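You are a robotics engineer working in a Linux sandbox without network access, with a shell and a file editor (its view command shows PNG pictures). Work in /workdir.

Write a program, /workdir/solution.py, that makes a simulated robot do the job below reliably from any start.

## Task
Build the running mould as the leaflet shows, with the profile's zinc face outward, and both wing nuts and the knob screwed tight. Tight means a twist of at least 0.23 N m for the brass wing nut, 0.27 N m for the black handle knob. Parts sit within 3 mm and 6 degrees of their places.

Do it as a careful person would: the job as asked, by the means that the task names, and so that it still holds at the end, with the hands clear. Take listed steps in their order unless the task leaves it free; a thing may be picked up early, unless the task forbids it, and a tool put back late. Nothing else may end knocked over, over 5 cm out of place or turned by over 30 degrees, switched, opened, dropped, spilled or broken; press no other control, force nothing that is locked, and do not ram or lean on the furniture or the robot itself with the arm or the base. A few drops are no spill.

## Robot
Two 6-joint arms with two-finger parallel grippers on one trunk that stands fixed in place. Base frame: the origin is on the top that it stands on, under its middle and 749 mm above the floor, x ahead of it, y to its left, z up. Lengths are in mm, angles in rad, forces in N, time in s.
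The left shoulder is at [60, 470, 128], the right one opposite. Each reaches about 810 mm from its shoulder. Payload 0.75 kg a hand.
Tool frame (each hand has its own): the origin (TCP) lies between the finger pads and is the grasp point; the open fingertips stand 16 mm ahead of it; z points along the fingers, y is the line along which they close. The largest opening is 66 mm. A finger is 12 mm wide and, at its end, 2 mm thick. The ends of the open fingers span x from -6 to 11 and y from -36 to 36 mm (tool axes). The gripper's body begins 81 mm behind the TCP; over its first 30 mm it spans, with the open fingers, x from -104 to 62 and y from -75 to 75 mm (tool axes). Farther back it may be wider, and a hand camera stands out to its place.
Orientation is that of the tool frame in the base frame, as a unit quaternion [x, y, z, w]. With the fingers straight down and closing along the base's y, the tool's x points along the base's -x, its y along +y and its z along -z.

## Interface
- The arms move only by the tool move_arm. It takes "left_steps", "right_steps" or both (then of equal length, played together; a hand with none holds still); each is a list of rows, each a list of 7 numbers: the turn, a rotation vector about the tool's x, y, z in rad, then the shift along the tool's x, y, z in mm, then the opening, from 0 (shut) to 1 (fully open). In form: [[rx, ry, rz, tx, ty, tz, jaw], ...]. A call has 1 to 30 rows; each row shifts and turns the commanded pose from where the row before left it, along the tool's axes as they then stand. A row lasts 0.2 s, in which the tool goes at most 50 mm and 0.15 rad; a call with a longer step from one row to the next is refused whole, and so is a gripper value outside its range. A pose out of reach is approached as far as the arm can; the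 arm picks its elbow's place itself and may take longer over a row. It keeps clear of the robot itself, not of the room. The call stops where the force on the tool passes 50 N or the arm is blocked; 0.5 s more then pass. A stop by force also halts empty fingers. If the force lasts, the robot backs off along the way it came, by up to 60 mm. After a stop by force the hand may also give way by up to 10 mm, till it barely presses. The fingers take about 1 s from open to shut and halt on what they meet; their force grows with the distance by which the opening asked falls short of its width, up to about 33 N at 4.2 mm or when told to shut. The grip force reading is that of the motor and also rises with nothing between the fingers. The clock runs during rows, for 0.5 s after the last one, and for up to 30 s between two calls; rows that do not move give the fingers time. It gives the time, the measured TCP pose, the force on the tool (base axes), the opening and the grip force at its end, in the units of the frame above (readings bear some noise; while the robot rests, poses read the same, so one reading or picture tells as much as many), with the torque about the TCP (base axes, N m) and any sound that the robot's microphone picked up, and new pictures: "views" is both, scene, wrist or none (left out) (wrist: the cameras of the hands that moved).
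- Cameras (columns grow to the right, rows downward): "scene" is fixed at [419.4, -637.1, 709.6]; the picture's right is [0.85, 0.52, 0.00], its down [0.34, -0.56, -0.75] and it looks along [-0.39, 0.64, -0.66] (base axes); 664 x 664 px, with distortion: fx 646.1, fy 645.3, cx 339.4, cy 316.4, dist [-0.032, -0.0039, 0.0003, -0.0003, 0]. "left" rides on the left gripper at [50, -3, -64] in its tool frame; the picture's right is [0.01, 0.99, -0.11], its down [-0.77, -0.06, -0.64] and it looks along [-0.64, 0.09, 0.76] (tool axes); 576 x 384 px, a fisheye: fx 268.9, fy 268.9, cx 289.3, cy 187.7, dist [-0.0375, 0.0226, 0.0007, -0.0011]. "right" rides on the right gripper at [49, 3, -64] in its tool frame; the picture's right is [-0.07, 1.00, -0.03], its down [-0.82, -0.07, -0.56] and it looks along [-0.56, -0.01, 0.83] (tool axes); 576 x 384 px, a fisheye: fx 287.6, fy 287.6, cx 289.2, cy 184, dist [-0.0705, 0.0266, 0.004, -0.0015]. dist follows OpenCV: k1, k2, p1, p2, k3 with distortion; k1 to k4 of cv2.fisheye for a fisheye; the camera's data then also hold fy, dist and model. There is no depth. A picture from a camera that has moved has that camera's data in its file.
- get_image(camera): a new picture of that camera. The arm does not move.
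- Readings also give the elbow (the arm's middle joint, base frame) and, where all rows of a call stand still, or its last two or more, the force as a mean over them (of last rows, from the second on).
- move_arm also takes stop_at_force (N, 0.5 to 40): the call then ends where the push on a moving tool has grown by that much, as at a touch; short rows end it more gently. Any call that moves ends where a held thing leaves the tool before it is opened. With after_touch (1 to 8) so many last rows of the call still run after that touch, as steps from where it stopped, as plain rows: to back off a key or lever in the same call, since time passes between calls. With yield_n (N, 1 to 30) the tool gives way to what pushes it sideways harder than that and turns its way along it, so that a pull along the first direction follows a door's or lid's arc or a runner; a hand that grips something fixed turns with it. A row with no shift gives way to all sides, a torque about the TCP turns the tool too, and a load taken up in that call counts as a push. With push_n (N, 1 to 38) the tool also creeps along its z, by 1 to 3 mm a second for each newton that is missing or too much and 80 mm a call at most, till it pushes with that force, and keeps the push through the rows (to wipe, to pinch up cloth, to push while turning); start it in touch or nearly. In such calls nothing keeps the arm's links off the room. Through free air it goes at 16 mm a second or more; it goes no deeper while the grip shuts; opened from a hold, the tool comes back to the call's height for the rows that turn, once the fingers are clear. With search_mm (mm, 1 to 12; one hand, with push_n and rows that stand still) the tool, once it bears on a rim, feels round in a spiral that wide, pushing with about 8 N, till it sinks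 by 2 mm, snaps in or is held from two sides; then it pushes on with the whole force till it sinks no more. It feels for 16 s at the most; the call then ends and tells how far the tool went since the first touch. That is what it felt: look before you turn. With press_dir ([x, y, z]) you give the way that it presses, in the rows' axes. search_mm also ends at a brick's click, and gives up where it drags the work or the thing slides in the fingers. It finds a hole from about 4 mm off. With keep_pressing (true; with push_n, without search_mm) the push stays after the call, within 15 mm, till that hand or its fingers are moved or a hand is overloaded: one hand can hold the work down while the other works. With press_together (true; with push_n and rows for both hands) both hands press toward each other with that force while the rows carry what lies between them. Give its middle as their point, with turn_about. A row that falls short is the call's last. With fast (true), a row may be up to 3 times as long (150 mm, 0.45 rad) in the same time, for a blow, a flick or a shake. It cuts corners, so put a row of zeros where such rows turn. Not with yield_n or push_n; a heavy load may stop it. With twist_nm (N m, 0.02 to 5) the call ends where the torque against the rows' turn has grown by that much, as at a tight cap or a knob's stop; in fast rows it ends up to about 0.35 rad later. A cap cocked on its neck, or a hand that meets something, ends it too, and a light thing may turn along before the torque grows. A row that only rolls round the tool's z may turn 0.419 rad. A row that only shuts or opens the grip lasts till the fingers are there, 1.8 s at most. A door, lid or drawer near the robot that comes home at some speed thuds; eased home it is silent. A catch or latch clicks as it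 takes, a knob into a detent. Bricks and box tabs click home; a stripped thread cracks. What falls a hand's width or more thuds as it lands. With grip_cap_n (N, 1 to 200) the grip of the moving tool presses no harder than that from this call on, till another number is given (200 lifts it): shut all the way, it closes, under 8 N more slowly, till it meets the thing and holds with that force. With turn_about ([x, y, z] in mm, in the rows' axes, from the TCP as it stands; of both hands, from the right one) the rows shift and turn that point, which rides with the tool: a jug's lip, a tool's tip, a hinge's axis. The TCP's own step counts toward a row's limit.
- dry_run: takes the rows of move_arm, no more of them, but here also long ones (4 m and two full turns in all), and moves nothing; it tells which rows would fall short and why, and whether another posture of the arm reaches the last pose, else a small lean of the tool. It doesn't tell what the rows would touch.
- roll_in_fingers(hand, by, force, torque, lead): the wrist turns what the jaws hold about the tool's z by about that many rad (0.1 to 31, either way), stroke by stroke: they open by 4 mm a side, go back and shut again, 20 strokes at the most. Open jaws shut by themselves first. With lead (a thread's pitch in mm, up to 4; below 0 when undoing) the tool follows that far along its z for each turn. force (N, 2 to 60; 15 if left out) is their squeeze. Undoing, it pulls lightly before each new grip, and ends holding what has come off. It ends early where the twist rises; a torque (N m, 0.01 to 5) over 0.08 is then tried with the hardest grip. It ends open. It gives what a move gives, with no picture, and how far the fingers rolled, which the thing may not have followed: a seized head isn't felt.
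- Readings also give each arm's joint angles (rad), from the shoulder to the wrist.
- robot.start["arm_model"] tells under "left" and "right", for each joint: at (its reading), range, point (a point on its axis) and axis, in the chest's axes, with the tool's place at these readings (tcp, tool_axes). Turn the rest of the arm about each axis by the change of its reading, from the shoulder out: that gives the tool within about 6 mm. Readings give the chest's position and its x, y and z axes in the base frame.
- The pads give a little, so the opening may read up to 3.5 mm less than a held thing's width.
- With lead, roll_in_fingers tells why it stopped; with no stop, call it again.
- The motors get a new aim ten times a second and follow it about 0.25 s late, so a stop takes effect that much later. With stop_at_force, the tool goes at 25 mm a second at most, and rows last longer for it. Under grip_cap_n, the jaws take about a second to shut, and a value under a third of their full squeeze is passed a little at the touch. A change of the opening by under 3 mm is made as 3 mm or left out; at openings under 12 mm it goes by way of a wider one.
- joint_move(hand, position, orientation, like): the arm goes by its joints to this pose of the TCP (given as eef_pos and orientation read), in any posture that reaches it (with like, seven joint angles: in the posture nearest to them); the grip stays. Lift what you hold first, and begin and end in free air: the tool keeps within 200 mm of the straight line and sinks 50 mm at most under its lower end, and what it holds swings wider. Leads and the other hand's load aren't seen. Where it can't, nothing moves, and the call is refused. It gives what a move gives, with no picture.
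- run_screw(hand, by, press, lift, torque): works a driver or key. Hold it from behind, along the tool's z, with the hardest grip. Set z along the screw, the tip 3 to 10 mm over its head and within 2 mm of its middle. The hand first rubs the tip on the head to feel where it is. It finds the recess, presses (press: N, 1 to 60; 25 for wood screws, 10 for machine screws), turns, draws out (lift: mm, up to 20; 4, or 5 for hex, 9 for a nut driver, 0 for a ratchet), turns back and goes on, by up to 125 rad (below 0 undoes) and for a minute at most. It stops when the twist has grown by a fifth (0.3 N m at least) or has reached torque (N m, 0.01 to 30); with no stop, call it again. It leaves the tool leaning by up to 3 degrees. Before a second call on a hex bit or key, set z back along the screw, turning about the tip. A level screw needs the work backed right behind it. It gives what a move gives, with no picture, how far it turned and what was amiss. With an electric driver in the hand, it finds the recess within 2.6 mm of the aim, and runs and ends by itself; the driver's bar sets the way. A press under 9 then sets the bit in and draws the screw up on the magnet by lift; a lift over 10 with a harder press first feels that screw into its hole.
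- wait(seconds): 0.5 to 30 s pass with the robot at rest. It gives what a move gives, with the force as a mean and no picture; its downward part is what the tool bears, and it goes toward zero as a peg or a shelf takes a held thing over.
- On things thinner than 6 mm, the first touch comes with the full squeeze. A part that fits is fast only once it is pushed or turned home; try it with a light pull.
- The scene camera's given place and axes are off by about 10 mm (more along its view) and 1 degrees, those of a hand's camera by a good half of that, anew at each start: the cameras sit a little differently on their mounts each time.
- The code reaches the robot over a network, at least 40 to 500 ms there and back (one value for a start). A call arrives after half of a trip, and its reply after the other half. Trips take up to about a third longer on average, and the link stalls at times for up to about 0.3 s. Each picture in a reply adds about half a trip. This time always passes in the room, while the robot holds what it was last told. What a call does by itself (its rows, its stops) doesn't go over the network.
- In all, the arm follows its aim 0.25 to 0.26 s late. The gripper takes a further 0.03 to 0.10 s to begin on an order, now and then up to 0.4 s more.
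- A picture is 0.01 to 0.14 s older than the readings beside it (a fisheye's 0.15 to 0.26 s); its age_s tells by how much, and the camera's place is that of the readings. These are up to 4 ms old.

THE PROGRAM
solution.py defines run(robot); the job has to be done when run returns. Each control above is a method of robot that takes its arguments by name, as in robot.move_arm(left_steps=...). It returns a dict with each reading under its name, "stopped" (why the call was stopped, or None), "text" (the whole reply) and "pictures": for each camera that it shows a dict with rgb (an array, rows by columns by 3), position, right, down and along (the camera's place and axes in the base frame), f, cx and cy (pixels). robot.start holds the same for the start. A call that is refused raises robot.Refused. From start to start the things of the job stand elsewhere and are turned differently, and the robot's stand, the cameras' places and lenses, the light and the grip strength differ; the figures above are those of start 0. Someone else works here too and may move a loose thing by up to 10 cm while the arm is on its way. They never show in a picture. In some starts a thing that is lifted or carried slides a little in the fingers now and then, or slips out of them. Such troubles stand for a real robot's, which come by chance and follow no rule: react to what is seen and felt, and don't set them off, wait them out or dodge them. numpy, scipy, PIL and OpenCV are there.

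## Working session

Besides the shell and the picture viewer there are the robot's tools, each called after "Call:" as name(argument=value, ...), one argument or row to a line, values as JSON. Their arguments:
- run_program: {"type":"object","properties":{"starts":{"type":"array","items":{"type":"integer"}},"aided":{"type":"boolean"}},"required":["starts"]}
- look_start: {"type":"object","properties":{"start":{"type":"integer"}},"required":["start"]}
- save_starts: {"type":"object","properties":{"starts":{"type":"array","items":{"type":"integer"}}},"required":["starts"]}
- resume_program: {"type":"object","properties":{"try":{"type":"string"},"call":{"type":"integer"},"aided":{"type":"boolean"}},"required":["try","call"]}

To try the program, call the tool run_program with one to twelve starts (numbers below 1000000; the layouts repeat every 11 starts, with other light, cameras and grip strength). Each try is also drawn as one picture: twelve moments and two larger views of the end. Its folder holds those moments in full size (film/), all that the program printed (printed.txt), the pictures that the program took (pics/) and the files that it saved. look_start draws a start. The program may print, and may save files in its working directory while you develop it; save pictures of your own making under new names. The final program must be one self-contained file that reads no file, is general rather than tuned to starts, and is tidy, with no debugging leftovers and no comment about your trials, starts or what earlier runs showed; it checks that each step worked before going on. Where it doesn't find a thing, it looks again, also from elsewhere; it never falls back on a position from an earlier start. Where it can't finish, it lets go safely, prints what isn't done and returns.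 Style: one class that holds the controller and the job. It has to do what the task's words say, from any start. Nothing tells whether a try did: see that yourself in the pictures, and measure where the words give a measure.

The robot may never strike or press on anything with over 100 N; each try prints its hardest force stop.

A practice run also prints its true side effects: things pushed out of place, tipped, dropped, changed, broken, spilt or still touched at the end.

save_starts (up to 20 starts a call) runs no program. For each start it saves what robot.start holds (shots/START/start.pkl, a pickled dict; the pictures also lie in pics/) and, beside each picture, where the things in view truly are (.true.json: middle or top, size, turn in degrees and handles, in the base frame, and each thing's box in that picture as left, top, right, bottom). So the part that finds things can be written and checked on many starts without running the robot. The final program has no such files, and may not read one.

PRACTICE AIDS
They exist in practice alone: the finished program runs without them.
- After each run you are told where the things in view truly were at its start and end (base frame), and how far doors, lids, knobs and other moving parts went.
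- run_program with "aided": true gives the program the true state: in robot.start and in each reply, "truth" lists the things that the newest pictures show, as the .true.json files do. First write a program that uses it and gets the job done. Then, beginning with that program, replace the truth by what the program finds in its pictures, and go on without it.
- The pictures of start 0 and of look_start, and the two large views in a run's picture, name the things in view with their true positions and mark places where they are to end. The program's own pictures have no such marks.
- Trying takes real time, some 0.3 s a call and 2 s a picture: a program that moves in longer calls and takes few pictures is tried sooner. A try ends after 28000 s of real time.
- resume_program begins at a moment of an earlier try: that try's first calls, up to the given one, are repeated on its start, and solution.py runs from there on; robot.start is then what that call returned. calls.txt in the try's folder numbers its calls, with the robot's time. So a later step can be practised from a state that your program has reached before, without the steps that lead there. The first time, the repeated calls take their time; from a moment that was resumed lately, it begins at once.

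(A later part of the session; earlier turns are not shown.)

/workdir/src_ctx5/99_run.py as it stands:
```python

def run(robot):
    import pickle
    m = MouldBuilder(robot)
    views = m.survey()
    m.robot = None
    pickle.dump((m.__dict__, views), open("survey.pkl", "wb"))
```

```bash
cd /workdir && cat src/10_motion.py src/11_sight.py
```

```text
class MouldBuilder:
    """The controller of both arms, and the job."""

    def __init__(self, robot):
        self.robot, self.reply = robot, robot.start
        self.arms = [self.new_arm("left", 1), self.new_arm("right", -1)]
        self.fixtures = [Record(solid=ARM_BASE, pose=arm.shoulder) for arm in self.arms]
        self.parts, self.mould, self.site, self.held_off, self.errand = [], [], [], {}, None
        self.bench, self.bench_edges, self.scale = 0.0, None, 1.0

    def new_arm(self, name, side):
        shoulder = at(60, 470 * side, 128)
        arm = Record(name=name, shoulder=shoulder, base=shoulder, mirror=np.array([-side, 1, 1, -side, 1, -side]),
                     errors=np.zeros((4, 6)), lead=SLACK / 4, opening=OPEN, held=None, grip=None, load=0.0, mishaps=[])
        arm.aim = self.reading(arm)
        arm.q = self.joints(arm)
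        arm.lens, arm.field = self.reply["pictures"][name], None
        arm.bracket = arm.mount = inv(arm.aim) @ camera_pose(arm.lens)
        return arm

    # ------------------------------------------------------------ readings

    def other(self, arm):
        return self.arms[arm is self.arms[0]]

    def nearest(self, point):
        return min(self.arms, key=lambda arm: norm(arm.base[:3, 3] - point))

    def reading(self, arm):
        turn = Rotation.from_quat(self.reply[arm.name + "_orientation"]).as_matrix()
        return rigid(turn, self.reply[arm.name + "_eef_pos"])

    def joints(self, arm):
        return true_joints(arm.errors, inverse(inv(arm.shoulder) @ self.reading(arm)), arm.load)

    def tool(self, arm):
        return arm.base @ forward(self.joints(arm))

    def gap(self, arm):
        return self.reply[arm.name + "_finger_gap"]

    def push(self, arm):
        return self.reply[arm.name + "_ft_force"][2]

    def twist(self, arm):
        return -self.reading(arm)[:3, 2] @ self.reply[arm.name + "_ft_torque"]

    # ------------------------------------------------------------ planning

    def posture(self, arm, tool):
        """Joint angles that bring the tool to a pose, or None."""
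        q = inverse(inv(arm.base) @ tool)
        return q if self.allowed(arm, q) else None

    def allowed(self, arm, q):
        within = all(np.all((LOW < angles) & (angles < HIGH)) for angles in (q, q - arm.errors[0]))
        return within and (rot(1, q[1]) @ UPPER_ARM)[0] + FOREARM * np.sin(q[1] + q[2]) > 95

    def balls(self, arm, q, gap=None):
        balls = arm_balls(q, max(self.gap(arm), arm.opening) if gap is None else gap)
        balls[:, :3] = carry(arm.base, balls[:, :3])
        return balls

    def room(self, balls, skip=(), others=MAST_BALLS):
        """Least distance of the balls from other balls and from all things but those to skip."""
        room = min(60, apart(balls, others))
        for thing in self.fixtures + self.parts:
            local = (balls[:, :3] - thing.pose[:3, 3]) @ thing.pose[:3, :3]
            near = balls[np.maximum(thing.solid.low - local, local - thing.solid.high).max(1) - balls[:, 3] < room]
            if len(near) and not among(thing, skip):
                room = min(room, (distance_to(thing, near[:, :3]) - near[:, 3]).min())
        return room

    def clearance(self, arm, q):
        """Least distance of an arm and its load from everything else."""
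        balls, other = self.balls(arm, q), self.other(arm)
        balls, upper_arm = balls[:-4], balls[-4:]
        if arm.held:
            balls = np.vstack([cloud(arm.held.solid, arm.base @ forward(q) @ arm.grip), balls])
        others = np.vstack([MAST_BALLS, self.balls(other, other.q) + (0, 0, 0, 15)])
        return min(apart(balls[:-6], upper_arm), (balls[:, 2] - balls[:, 3]).min() - self.bench,
                   self.room(balls, [arm.held], others))

    def route(self, arm, goal):
        """Postures that lead to the goal with room to spare, or None."""
        ends = [(q, self.clearance(arm, q) - 1) for q in (arm.q, goal)]

        def free(a, b):
            shares = np.linspace(0, 1, 3 + int(stride(b - a) / 15))
            for q in a + (b - a) * RANDOM.permutation(shares)[:, None]:
                if self.clearance(arm, q) < min(MARGIN, *(room + 0.08 * stride(q - end) for end, room in ends)):
                    return False
            return True

        if free(arm.q, goal):
            return [goal]
        trees = [[[arm.q]], [[goal]]]
        for attempt in range(900):
            own, others = trees[attempt % 2], trees[1 - attempt % 2]
            way = own[RANDOM.integers(len(own)) * (attempt > 160)]
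            raised = inverse(at(z=RANDOM.uniform(20, min(60 + 2 * attempt, 300)) / len(way)**2) @ forward(way[-1]))
            way = way + [raised + RANDOM.normal(size=6) * min(0.004 * attempt, 0.4) * (1, 1, 1, 1, 1, 2)]
            if self.allowed(arm, way[-1]) and free(*way[-2:]):
                for partner in others[:1] + sorted(others[1:], key=lambda other: stride(other[-1] - way[-1]))[:5]:
                    if free(way[-1], partner[-1]):
                        return (partner + way[::-1] if attempt % 2 else way + partner[::-1])[1:]
                own.append(way)
        return None

    # ------------------------------------------------------------ motion

    def command(self, arm, q):
        """The pose to ask for, so that the joints come to rest at q."""
        return arm.shoulder @ forward(q - arm.errors[0] - (arm.errors[1] + SAG) * weight_torque(q, arm.load))

    def rows(self, arm, aims):
        steps = [differ(inv(a) @ b, np.eye(4)) for a, b in zip([arm.aim] + aims, aims)]
        return [[*step[3:].tolist(), *step[:3].tolist(), arm.opening / OPEN] for step in steps]

    def send(self, arm, rows, **options):
        self.reply = self.robot.move_arm(**{arm.name + "_steps": rows}, **options)
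        return self.reply["stopped"]

    def hindered(self, arm):
        """Whether the last call was stopped, other than by the empty fingers coming free of a part."""
        stopped = self.reply["stopped"]
        return bool(stopped and (arm.held or "left the tool" not in stopped))

    def play(self, arm, postures, **options):
        """Runs one row for each posture; returns whether the arm got through."""
        while postures:
            aims = [self.command(arm, q) for q in postures[:30]]
            last = len(aims) - 1
            if self.send(arm, self.rows(arm, aims), **options):
                last = np.argmin([stride(q - arm.lead - self.joints(arm)) for q in postures[:30]])
            arm.q, arm.aim, postures = postures[last], aims[last], postures[last + 1:]
            if self.hindered(arm):
                return False
        return True

    def roll(self, arm, goal, pace, **options):
        """Turns the last joint to an angle; returns whether it got there."""
        for attempt in range(3):
            angle = float(goal - arm.q[5])
            count = min(30, int(abs(angle) / pace) + 1)
            stopped = self.send(arm, [[0, 0, angle / count, 0, 0, 0, arm.opening / OPEN]] * count, **options)
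            if stopped:
                angle = self.joints(arm)[5] - arm.q[5]
            arm.q, arm.aim = arm.q + angle * ROLL, arm.aim @ at(yaw=angle)
            if not stopped or self.hindered(arm):
                break
        return not stopped

    def sweep(self, arm, a, b):
        """Rows from one posture to another that begin and end gently."""
        tools = [forward(q) for q in np.linspace(a, b, 9)]
        steps = np.array([differ(one, two) for one, two in zip(tools, tools[1:])])
        count = 8 * max(norm(steps[:, :3], axis=1).max() / (22 if arm.held else 34), norm(steps[:, 3:], axis=1).max() / 0.135)
        pace = np.r_[0.3, 0.7, np.ones(max(0, int(count) - 1)), 0.7, 0.3]
        return list(a + (b - a) * (pace.cumsum() / pace.sum())[:, None])

    def glide(self, arm, postures):
        rows = []
        for a, b in zip([arm.q] + postures, postures):
            rows += self.sweep(arm, a, b) + [b] if stride(b - a) > 0 else [b]
        if not self.play(arm, rows):
            raise RuntimeError(f"the {arm.name} arm was stopped on its way")
        self.hop(arm, arm.q)

    def travel(self, arm, goal):
        route = self.route(arm, goal)
        if route is None:
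            raise RuntimeError(f"the {arm.name} arm finds no free way")
        self.glide(arm, route)

    def hop(self, arm, q):
        """A short move by the joints, which also rids the commanded pose of the errors that rows have added up."""
        aim = self.command(arm, q)
        try:
            self.reply = self.robot.joint_move(hand=arm.name, position=aim[:3, 3].tolist(),
                                               orientation=Rotation.from_matrix(aim[:3, :3]).as_quat().tolist(),
                                               like=self.reply[arm.name + "_joint angles"])
            arm.q, arm.aim = q, aim
        except self.robot.Refused:
            self.play(arm, self.sweep(arm, arm.q, q))
        if self.reply["stopped"]:
            raise RuntimeError(f"the {arm.name} arm was stopped")

    def park(self, arm):
        if stride(arm.q - PARKED * arm.mirror) > 0:
            self.travel(arm, PARKED * arm.mirror)

    def stand_back(self):
        for arm in sorted(self.arms, key=lambda arm: -self.tool(arm)[2, 3]):
            if not arm.held:
                self.park(arm)

    # ------------------------------------------------------------ sight

    def imagine(self, arm, q):
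        """The view from a posture, without its picture."""
        other = self.other(arm)
        balls = np.vstack([MAST_BALLS, self.balls(arm, q)[-10:], self.balls(other, self.joints(other))[-19:]])
        return Record(arm=arm, lens=arm.lens, mask=arm.field, slope=None, gap=self.gap(arm),
                      T=arm.base @ forward(q) @ arm.mount, doubt=np.repeat([0.5, 0.0015], 3), balls=balls,
                      screens=self.fixtures + fingers(self.tool(other), self.gap(other)))

    def look(self, arm):
        self.reply = self.robot.wait(seconds=0.5)
        arm.lens = self.robot.get_image(camera=arm.name)["pictures"][arm.name]
        view = self.imagine(arm, true_joints(arm.errors, joint_readings(arm, arm.lens), arm.load))
        prepare(view)
        return view

    def vantages(self, arm, target, distance, rise, count):
        """Free postures from which a hand's camera faces a target, within these distances and elevations."""
        arm.field = open_field(arm.lens, arm.mount, self.gap(arm))
        found = []
        for attempt in range(4000):
            along = rot(2, RANDOM.uniform(0, 2 * np.pi)) @ rot(1, RANDOM.uniform(*rise))[:, 0]
            right = unit(np.cross(along, UP))
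            turn = np.column_stack([right, np.cross(along, right), along]) @ rot(2, RANDOM.uniform(0, 2 * np.pi))
            eye = target - along * (RANDOM.uniform(*distance) + attempt / 40)
            q = self.posture(arm, rigid(turn @ rot(0, -0.25), eye) @ inv(arm.mount))
            if q is not None and q[2] > 0.6 and abs(q[3]) < 1.7 and self.clearance(arm, q) > MARGIN + 8:
                found.append(q)
                if len(found) == count:
                    break
        return found

    def visit(self, arm, postures):
        """Goes to the first of the postures to which there is a way."""
        for q in postures[:4]:
            route = self.route(arm, q)
            if route:
                self.glide(arm, route)
                return True
        return False

    def resting(self, parts, shift=2.0, turn=0.015, give=1.0):
        """Parts that stand on the bench together, as a body to fit."""
        base = parts[0]
        foot = self.bench + self.scale * base.kind.foot
        level = at(*base.pose[:2, 3], foot, yaw_of(base.pose)) @ inv(base.pose)
        place(parts, [level @ part.pose for part in parts])
        lean = 0.02 if base.kind.foot else 0.0015 * give
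        turn *= 12 if base.name == "nut" else 1
        return Record(parts=parts, pivot=at(*middle(base)[:2], foot, yaw_of(base.pose)), step=np.zeros(6),
                      spread=np.array([shift, shift, 0.5 * give, lean, lean, turn]), loose=np.array([1, 1, 0, 0, 0, 1]))

    def gripped(self, arm, swing=0.05, sunk=0.0):
        """The part in a hand, as a body to fit: it may slide and swing between the pads."""
        arm.held.pose = at(z=-sunk) @ self.tool(arm) @ arm.grip
        spread = np.array([2, 0.5, 2, 0.015, swing, 0.15 if arm.held.name == "nut" else 0.015])
        return Record(parts=[arm.held], pivot=self.tool(arm) @ PADS, step=np.zeros(6), spread=spread,
                      loose=np.array([0.5, 0, 0.5, 0, 1, 0]))

    def follow(self, views, body):
        """Fits a body near where it is believed to be; returns how well the pictures bear that out."""
        start, results = [part.pose for part in body.parts], []
        for smears in ((), (3, 1.5, 1)):
            place(body.parts, start)
            hunt(views, body, self.parts, smears)
            fit(views, [body], self.parts)
            results.append((support(views, body.parts, self.parts), [part.pose for part in body.parts], body.step))
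        merit, poses, body.step = max(results, key=first)
        place(body.parts, poses)
        return merit

    def track(self, views, body):
        """Follows a body, seeking ever more widely till it is well borne out; returns whether it was found."""
        start, spread, least = [part.pose for part in body.parts], body.spread, body.parts[0].kind.least
        results = [(0.75 * least, start, np.zeros(6))]
        for width in (1, 3, 3, 7, 7):
            body.spread = spread * width**body.loose
            results.append((self.follow(views, body) - 0.02 * (width - 1), [part.pose for part in body.parts], body.step))
            place(body.parts, start)
            if results[-1][0] > 1.4 * least:
                break
        _, poses, body.step = max(results, key=lambda result: result[0])
        place(body.parts, poses)
        return poses is not start

    def guesses(self, parts, views, low, high):
        """Lists of poses at which the first of these parts may stand, the likeliest first."""
        part = parts[0]
        foot = self.bench + self.scale * part.kind.foot
        if part.name == "plate":
            block = self.named("block")[0]
            yield [block.pose @ at(x * self.scale, 0, 0, turn) for x in (-15, 15) for turn in HALF_TURNS]
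            return
        rivals = self.fixtures + [other for other in self.parts if not among(other, parts) and not other.kind.foot
                                  and not (part.kind.foot and other.name == "block")]
        for poses in sightings(views, part.solid, self.scale * part.kind.rim, foot, low, high, part.kind.guesses):
            centre = middle(Record(solid=part.solid, pose=poses[0]))
            if norm(centre[:2]) > 45 and all(distance_to(thing, centre[None]) > 4 for thing in rivals):
                yield poses

    def find(self, parts, views, low=(-230, -460), high=(410, 460)):
        """Seeks parts that stand together in a rectangle of the bench; returns whether they are there."""
        best, least = (-1, [part.pose for part in parts]), parts[0].kind.least
        for poses in islice(self.guesses(parts, views, low, high), 6):
            near = sorted(views, key=lambda view: norm(view.T[:2, 3] - poses[0][:2, 3]))[:12]
            for pose in poses:
                place(parts, [pose @ inv(parts[0].pose) @ part.pose for part in parts])
                best = max(best, (self.follow(near, self.resting(parts)), [part.pose for part in parts]), key=first)
            if best[0] > 1.4 * least:
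                break
        place(parts, best[1])
        return best[0] > least

    def gauge(self, views):
        """Finds the size of the parts, roughly, by a brace."""
        brace, trials = new_part("brace", 1), []
        for (pose,) in list(islice(self.guesses([brace], views, (-230, -460), (410, 460)), 2)):
            for scale in np.arange(0.88, 1.13, 0.02):
                brace = new_part("brace", scale, pose)
                body = self.resting([brace])
                body.spread[0] = 8
                hunt(views, body, [])
                trials.append((support(views, [brace], []), scale))
        self.scale = max(trials, default=(0, 1.0))[1]

    def overlook(self, target, distance=(260, 320), rise=(1.05, 1.5)):
        """Views of a place from several sides, taken by the nearest free hand."""
        arm = min(self.arms, key=lambda arm: (arm.held is not None, norm(arm.base[:3, 3] - target)))
        if not self.other(arm).held:
            self.park(self.other(arm))
        views = []
        for _ in range(4):
            postures = self.vantages(arm, target, distance, rise, 12)
            postures.sort(key=lambda q: -min((norm((arm.base @ forward(q) @ arm.mount - view.T)[:3, 3]) for view in views), default=0))
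            if self.visit(arm, postures):
                views.append(self.look(arm))
        return views

    def close_up(self, part):
        return self.overlook(middle(part), (130, 200), (0.5, 1.1))

    def relocate(self, parts):
        """Looks for parts that may have been moved together: where they were, round that place, all over the bench."""
        centre = middle(parts[0])[:2]
        views = self.overlook(np.r_[centre, 30])
        if not (self.follow(views, self.resting(parts)) > 1.2 * parts[0].kind.least
                or self.find(parts, views, centre - 270, centre + 270) or self.find(parts, self.survey())):
            raise RuntimeError(f"the {parts[0].name} is nowhere to be seen")

    def survey(self):
        views = []
        for arm in [arm for arm in self.arms if not arm.held]:
            self.stand_back()
            for q in SURVEY * arm.mirror:
                if self.clearance(arm, q) > 10 and self.visit(arm, [q]):
                    views.append(self.look(arm))
                    views[-1].bracket = inv(self.reading(arm)) @ camera_pose(arm.lens)
        self.stand_back()
        return views

    def calibrate(self, views):
        """Finds the arms' errors, the bench and the leaflet; returns whether the bench's grain sufficed."""
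        for arm in self.arms:
            seats = [differ(view.bracket, arm.bracket) for view in views if view.arm is arm]
            arm.bracket = nudge(arm.bracket, np.median(seats, 0))
        self.bench, marks = adjust(self.arms, views)
        if len(marks) < 500:
            return False
        self.bench_edges = ConvexHull(marks).equations
        for arm in self.arms:
            arm.q = self.joints(arm)
        for view in views:
            prepare(view)
            view.doubt = np.repeat([0.1, 0.0003], 3)
        self.fixtures[2:] = [Record(solid=LEAFLET, pose=leaflet_foot(views, self.bench) @ LEAFLET_LEAN)]
        return True

    def take_stock(self, views):
        """Finds all parts and their size."""
        self.parts = []
        self.gauge(views)
        for name in KIT:
            part = new_part(name, self.scale)
            if not self.find([part], views):
                self.relocate([part])
            self.parts.append(part)
        large = [part for part in self.parts if part.name in ("brace", "slipper", "stock")]
        self.scale *= fit(views, [self.resting([part]) for part in large], self.parts, resize=True)[1]
        for part in self.parts:
            part.solid = resized(SHAPES[part.name], self.scale)
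        fit(views, [self.resting([part]) for part in self.parts], self.parts)

    def named(self, name):
        return [part for part in self.parts if part.name == name and not among(part, self.mould)]
```

```bash
cd /workdir && cat src/12_plan.py src/14_build.py src/99_run.py
```

```text
    # ------------------------------------------------------------ choosing grips and places

    def sized(self, pose):
        return rigid(pose[:3, :3], self.scale * pose[:3, 3])

    def seat(self, step):
        """Where a step's part belongs, as the slipper and the stock now stand."""
        hosts = self.mould + self.site[len(self.mould):]
        a, b = (carry(hosts[host].pose @ self.sized(step.seat), (self.scale * x, 0, 0))
                for host, x in zip(step.hosts, (-HOLES, HOLES)))
        return at(*(a + b) / 2, np.arctan2(b[1] - a[1], b[0] - a[0]))

    def grasps(self, part):
        """Tool poses in the part's frame, each with a mark against it."""
        for (rank, hold), spin, tilt in product(enumerate(part.kind.holds), part.kind.spins, part.kind.tilts):
            pinch = rigid(rot(2, spin) @ DOWN @ rot(1, tilt), self.scale * np.array(hold) + (0, 0, 5 * abs(tilt)))
            grasp = pinch @ at(-PADS[0, 3], 0, part.kind.beyond - TIPS)
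            if np.all(distance_to(part, carry(part.pose @ grasp, PALM_BALLS[:, :3])) > PALM_BALLS[:, 3] + 3):
                yield grasp, 0.15 * ((rank + 1) // 2) + 1.5 * abs(tilt)

    def awkwardness(self, arm, tool, part, lift, turns=(0,)):
        """How hard it is to bring a hand straight down to a pose at a part, and turn it there: from 0 to infinity."""
        low, high = self.posture(arm, at(z=5) @ tool), self.posture(arm, at(z=lift) @ tool)
        if low is None or high is None or stride(low - high) > 250 + 2 * lift:
            return np.inf
        turned = [low + turn * ROLL for turn in turns]
        if not (self.allowed(arm, turned[0]) and self.allowed(arm, turned[-1])):
            return np.inf
        gap = self.scale * part.kind.width + 2 * SIDE_GAP
        room = self.room(np.vstack([self.balls(arm, q, gap)[:-4] for q in turned + [(low + high) / 2, high]]), [part],
                         MAST_BALLS + (0, 0, 0, 12))
        if room < 0 or self.meets_base(arm, low):
            return np.inf
        mishaps = sum(norm(differ(tool, pose) / np.repeat([130, 0.15], 3)) < 1 for pose in arm.mishaps)
        return 5 * max(0, 0.9 - high[2])**2 + max(0, abs(low[5]) - 2.6) + 3 * np.exp(-room / 1.5) + 0.5 * mishaps

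    def meets_base(self, arm, q):
        """Whether the robot would hold the hand off the arm's own base in this posture, or just beyond it."""
        tool, key = forward(q), (arm.name, *q.round(2))
        near = norm(tool[:2, 3]) < 215 or (-280 < tool[0, 3] < 0 and abs(tool[1, 3]) < 175)
        if near and key not in self.held_off:
            beyond = inverse(at(*-8 * unit(tool[:2, 3]), -10) @ tool)
            way = [self.command(arm, q) for q in np.linspace(arm.q, beyond, 12)]
            self.held_off[key] = "last pose" in self.robot.dry_run(**{arm.name + "_steps": self.rows(arm, way)})["text"]
        return self.held_off.get(key, False)

    def plan(self, part, seats, lift=0, arms=None):
        """The best way to take a part where it stands and lower it onto one of the seats, or None."""
        best, known = Record(cost=99), {}

        def rate(arm, tool, lift):
            key = (arm.name, lift, *tool.round(2).ravel())
            if key not in known:
                known[key] = self.awkwardness(arm, tool, part, lift)
            return known[key]

        for (grasp, mark), arm in product(sorted(self.grasps(part), key=lambda pair: pair[1]), arms or self.arms):
            wrist = carry(grasp, (0, 0, -HAND)) + lift * UP
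            for seat in seats if mark < best.cost - 0.1 else ():
                if norm(carry(seat, wrist) - arm.base[:3, 3]) < REACH:
                    cost = mark + rate(arm, part.pose @ grasp, 60)
                    cost += rate(arm, seat @ grasp, lift + 25) if cost < best.cost - 0.1 else np.inf
                    if cost < best.cost:
                        best = Record(cost=cost, part=part, arm=arm, grasp=grasp, seat=seat)
        return best if best.cost < 99 else None

    def plan_step(self, step, part, arms=None):
        seats = [self.seat(step) @ at(z=step.release, yaw=turn) for turn in part.kind.alike]
        return self.plan(part, seats, self.scale * step.entries[0] - step.release, arms)

    def plan_screwing(self, step, part):
        """Which hand turns a part on its stud, from which posture, and how the other holds a brace; or None."""
        stud, best, stroke = self.seat(step), Record(cost=99), np.linspace(0, STROKE + 0.3, 7)
        holds = sorted(((brace, grasp, mark / 4 + 2 * np.exp(-norm((brace.pose @ grasp - stud)[:2, 3]) / 60))
                        for brace in self.mould if brace.name == "brace" for grasp, mark in self.grasps(brace)),
                       key=lambda hold: hold[2])
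        height = TIPS + self.scale * part.kind.holds[0][2] + (3.5 if part.name == "nut" else -part.kind.beyond)
        for arm in self.arms:
            helper, turns = self.other(arm), []
            for yaw in ANY_TURN:
                tool = stud @ rigid(rot(2, yaw) @ DOWN, (0, 0, height))
                if (cost := self.awkwardness(arm, tool, part, 40, stroke)) < best.cost:
                    q = inverse(inv(arm.base) @ tool)
                    turns.append((cost, tool, np.vstack([self.balls(arm, q + turn * ROLL, OPEN) for turn in stroke])))
            for brace, grasp, mark in holds if turns else ():
                if mark + min(turn[0] for turn in turns) < best.cost - 0.1:
                    mark += self.awkwardness(helper, brace.pose @ grasp, brace, 45)
                    for cost, tool, swept in turns if mark < best.cost else ():
                        room = apart(self.balls(helper, inverse(inv(helper.base) @ brace.pose @ grasp), 26), swept)
                        if room > 15 and (cost := cost + mark + 2 * np.exp(-room / 12)) < best.cost:
                            best = Record(cost=cost, arm=arm, start=inv(stud) @ tool, hold=Record(arm=helper, part=brace, grasp=grasp))
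        return best if best.cost < 99 else None

    def on_bench(self, points):
        """How far points lie within the part of the bench that was seen."""
        return -(points[..., :2] @ self.bench_edges[:, :2].T + self.bench_edges[:, 2]).max(-1)

    def stake_out(self, pose):
        self.site = [new_part(name, self.scale, pose) for name in ("slipper", "stock")]
        self.site += [new_part("brace", self.scale, pose @ self.sized(brace_seat(side, 0))) for side in (-1, 1)]

    def in_the_way(self, part):
        """Whether a loose part stands on the site, or so near that the mould would keep the hand from it."""
        if part.name not in ("stock", "brace", "nut", "knob") or among(part, self.mould):
            return False
        site = self.site[:{"stock": 1, "brace": 2}.get(part.name, 4)]
        return any(distance_to(thing, carry(part.pose, part.solid.spots)).min() < 10
                   or distance_to(thing, middle(part)[None]) < 48 for thing in site)

    def plan_aside(self, part, step=None):
        """A plan that sets a part down clear of the site, and where it can be taken to a step's seat; or None."""
        home, spots, fitting = part.pose, [], []
        shoulder = self.nearest(middle(part)).base[:2, 3]
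        for x, y, yaw in RANDOM.uniform((-120, -340, 0), (340, 340, 2 * np.pi), (700, 3)):
            part.pose, far = at(x, y, self.bench, yaw), norm((x, y) - shoulder)
            balls = cloud(part.solid, part.pose)
            if far < 680 and self.on_bench(balls).min() > 15 and abs(balls[:, 1]).max() < 355 and not self.in_the_way(part):
                spots.append((min(45, self.room(balls, [part])) - max(0, far - 560) / 8, part.pose))
        for room, part.pose in sorted(spots, key=lambda spot: -spot[0]):
            if room > 5 and len(fitting) < 12 and (not step or (onward := self.plan_step(step, part)) and onward.cost < 2.5):
                fitting.append(part.pose)
        part.pose = home
        return self.plan(part, fitting)

    def plan_drag(self, part, step):
        """A plan that slides a brace away from an arm's base, to where it can be picked up; or None."""
        home, spots = part.pose, []
        away = unit((middle(part) - self.nearest(middle(part)).base[:3, 3]) * (1, 1, 0))
        for length, turn in product((70, 100, 130), (0, 0.5, -0.5, 1, -1, 1.5, -1.5)):
            way = [at(*share * length * rot(2, turn) @ away) @ home for share in (0.25, 0.5, 0.75, 1)]
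            balls, part.pose = np.vstack([cloud(part.solid, pose) for pose in way]), way[-1]
            if self.room(balls, [part]) > 5 and self.on_bench(middle(part)) > 50 and (onward := self.plan_step(step, part)):
                spots.append((onward.cost + length / 500, part.pose))
        part.pose, part.kind = home, BRACE_BACK
        plan = next(filter(None, (self.plan(part, [spot]) for _, spot in sorted(spots, key=first))), None)
        part.kind = KINDS[part.name]
        return plan

    def rehearsal(self, site):
        """The costs, one by one, of building the mould with the slipper at this pose."""
        slipper, hands = self.named("slipper")[0], {part.name: self.nearest(middle(part)) for part in self.parts}
        for part in filter(self.in_the_way, self.parts):
            part.pose = AWAY
            yield 1 + (part.name != "nut")
        if site is not slipper.pose:
            yield 1.5 + price(self.plan(slipper, [site]))
        slipper.pose, self.mould = site, [slipper]
        for step in STEPS:
            plan = cheapest(self.plan_step(step, part) for part in self.named(step.kind))
            if plan is None:
                part = min(self.named(step.kind), key=lambda part: part.pose[2, 3])
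                if part.pose is not AWAY:
                    yield 1 if part.name == "brace" or not part.kind.foot and self.plan(part, [part.pose]) else np.inf
                part.pose = self.seat(step)
                plan = self.plan_step(step, part, [hands[part.name]])
            if plan is None:
                yield 4
                plan = self.plan_step(step, part)
            yield price(plan)
            plan.part.pose = plan.seat
            self.mould.append(plan.part)
            if step.twist:
                yield price(self.plan_screwing(step, plan.part))

    def rehearse(self, site, limit):
        """What it would cost to build the mould at a site, reckoned no further than the limit."""
        poses, total = [part.pose for part in self.parts], 0
        self.stake_out(site)
        for cost in self.rehearsal(site):
            if (total := total + cost) >= limit:
                break
        place(self.parts, poses)
        self.mould = []
        return total

    def choose_site(self):
        """A pose for the slipper at which the mould has room and every part can be brought to it."""
        slipper = self.named("slipper")[0]
        sites = np.array([at(x, y, self.bench, yaw) for x, y, yaw in product(
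            range(-40, 341, 15), range(-180, 181, 15), np.radians(range(0, 360, 10)))])

        def spread_out(points):
            return self.scale * np.array(points) @ sites[:, :3, :3].transpose(0, 2, 1) + sites[:, None, :3, 3]

        def strain(points, name, reach):
            shoulder = self.nearest(middle(self.named(name)[0])).base[:3, 3]
            return ((norm((spread_out(points) - shoulder)[..., :2], axis=2) - reach).clip(0) / 50)**2

        cost = (strain([(0, 0, 0), (70, -12, 0)], "pin", 500).sum(1)
                + strain([(82, 44, 0), (82, -44, 0)], "brace", 520).clip(0, 1.2).sum(1)
                + strain([(0, STUD_Y, 0), (0, -STUD_Y, 0), (STUD_X, 0, 0)], "knob", 480).clip(0, 1.2).sum(1))
        feet = spread_out([(0, 100, 0), (0, -100, 0), (216, 0, 0)])
        studs = spread_out([(0, STUD_Y, 0), (0, -STUD_Y, 0), (STUD_X, 0, 0), (70, 0, 0)])
        keep = (cost < 7) & (self.on_bench(feet).min(1) > 0) & (norm(studs[..., :2], axis=2).min(1) > 85)
        sites, cost = sites[keep], cost[keep]
        border = spread_out([(x, y, 10) for x in (-20, 20) for y in range(-110, 111, 20)]
                            + [(x, y, 10) for x in range(-42, 229, 18) for y in (9, -9 - 14 * (x > 0))])
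        room = norm(border[..., :2], axis=2).min(1) - 63
        for thing in self.fixtures + self.named("block"):
            room = np.minimum(room, distance_to(thing, border.reshape(-1, 3)).reshape(border.shape[:2]).min(1))
        tight = np.where(room > 6, 2 * np.exp(-room / 10), np.inf)
        for part in self.named("nut") + self.named("brace") + self.named("knob"):
            cost += norm((border - middle(part))[..., :2], axis=2).min(1) < 48
        order = np.argsort(cost + tight + RANDOM.uniform(0, 0.7, len(cost)))
        trials, best = [(tight[k], sites[k]) for k in order[:300] if tight[k] < np.inf], (np.inf, None)
        self.stake_out(slipper.pose)
        if self.room(cloud(self.site[1].solid, slipper.pose), [p for p in self.parts if p.name != "block"]) > 20:
            trials.insert(0, (0, slipper.pose))
        for rank, (mark, site) in enumerate(trials):
            if rank < 100 or best[0] > 8:
                best = min(best, (mark + self.rehearse(site, best[0] - mark + 0.01), site), key=first)
        if best[1] is None:
            raise RuntimeError("there is no room to build the mould")
        self.stake_out(best[1])
        return best[1]
    # ------------------------------------------------------------ the build

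    def set_up(self):
        for arm in self.arms:
            self.hop(arm, arm.q)
        views = self.survey()
        if not self.calibrate(views):
            raise RuntimeError("the bench's grain doesn't show")
        self.take_stock(views)

    def shift(self, plan):
        """Moves a part to another place on the bench."""
        if plan is None:
            raise RuntimeError("no hand can move a part that has to be moved")
        self.take(plan)
        self.put_down(plan.arm, plan.seat)

    def lay_slipper(self):
        site, slipper = self.choose_site(), self.named("slipper")[0]
        for part in filter(self.in_the_way, self.parts):
            self.shift(self.plan_aside(part))
        if site is not slipper.pose:
            self.shift(self.plan(slipper, [site]))
        self.mould = [slipper]
        self.stake_out(slipper.pose)

    def fetch(self, step):
        """Picks up a part for a step, if need be after moving it to where a hand can take it to its seat."""
        parts = self.named(step.kind)
        for attempt in range(3):
            if plan := cheapest(self.plan_step(step, part) for part in parts):
                return self.take(plan)
            if plan := cheapest(self.plan_drag(part, step) for part in parts if part.name == "brace"):
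                self.drag(plan)
            else:
                self.shift(cheapest(self.plan_aside(part, step) for part in parts))
        raise RuntimeError(f"the {step.name} is out of reach")

    def set_on(self, step):
        """Brings a part to a step's seat and leaves it there."""
        if not any(arm.held for arm in self.arms):
            self.fetch(step)
        plan = self.errand
        self.insert(step, plan)
        self.let_go(plan.arm)
        if self.confirm(plan.arm, step, plan.part):
            return plan.part
        if not step.twist and abs(self.offsets(step, plan.part)[:, :2]).max() < 4:
            self.press(plan)
        raise RuntimeError(f"the {step.name} didn't sit right")

    def mount(self, step):
        there = [part for part in self.named(step.kind) if self.in_place(step, part)]
        part = there[0] if there else self.set_on(step)
        if step.twist:
            self.screw(step, part)
        self.mould.append(part)

    def advance(self):
        """Does the next piece of the job."""
        if len(self.parts) < len(KIT):
            self.set_up()
        elif not self.mould:
            self.lay_slipper()
        else:
            self.mount(STEPS[len(self.mould) - 1])
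        self.errand = None

    # ------------------------------------------------------------ mishaps

    def free_hands(self):
        for arm in self.arms:
            arm.mishaps.append(self.tool(arm))
            self.hop(arm, self.joints(arm))
            if self.holding(arm):
                self.withdraw(arm)
            elif arm.opening < OPEN or self.clearance(arm, arm.q) < MARGIN:
                self.let_go(arm)
        self.stand_back()

    def put_back(self):
        if self.errand and self.errand.arm.held:
            self.put_down(self.errand.arm, self.errand.home)

    def lay_down(self):
        for arm in filter(self.holding, self.arms):
            self.lower(arm, self.bench + TIPS, 8)
            self.let_go(arm)

    def retrieve(self, part):
        """Looks where the mould is, and where a part has got to that is in no hand."""
        parts = self.company(part)
        if among(parts[0], self.mould):
            self.relocate(parts)
            if self.drop_to_rest(STEPS[len(self.mould) - 1], part, self.close_up(part)):
                return
        elif self.mould:
            self.relocate(self.mould)
        for name in ("block", "pin", "plate") if part.kind.foot else ():
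            for thing in self.named(name):
                self.relocate([thing])
        if not part.kind.foot:
            self.relocate([part])

    def recover(self):
        """Gets from a mishap to where the present piece of the job can be begun again."""
        self.free_hands()
        plan = self.errand
        if plan and plan.arm.held and plan.home[2, 3] < self.bench + 2.5 and not plan.part.kind.foot:
            self.put_back()
        if plan and plan.arm.held:
            self.relocate(self.mould)
            self.check_grip(plan.arm)
        elif plan:
            self.retrieve(plan.part)
            self.mould = self.mould if len(self.mould) > 1 else []

    def build(self):
        """Does the job piece by piece, and lets go safely if one keeps failing."""
        faults, mishaps = (RuntimeError, ValueError, self.robot.Refused), 0
        while len(self.mould) <= len(STEPS) and mishaps < 8:
            try:
                if mishaps:
                    self.recover()
                self.advance()
                mishaps = 0
            except faults as fault:
                print(f"Mishap: {fault}.")
                self.note("MISHAP", fault)
                mishaps += 1
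        for action in [self.free_hands, self.put_back, self.lay_down] * bool(mishaps) + [self.stand_back] * 2:
            with suppress(*faults):
                action()
        undone = (["slipper"] + [step.name for step in STEPS])[len(self.mould):]
        print(f"Not done: {', '.join(undone)}." if undone else "The running mould is built and screwed tight.")


def run(robot):
    MouldBuilder(robot).build()
```

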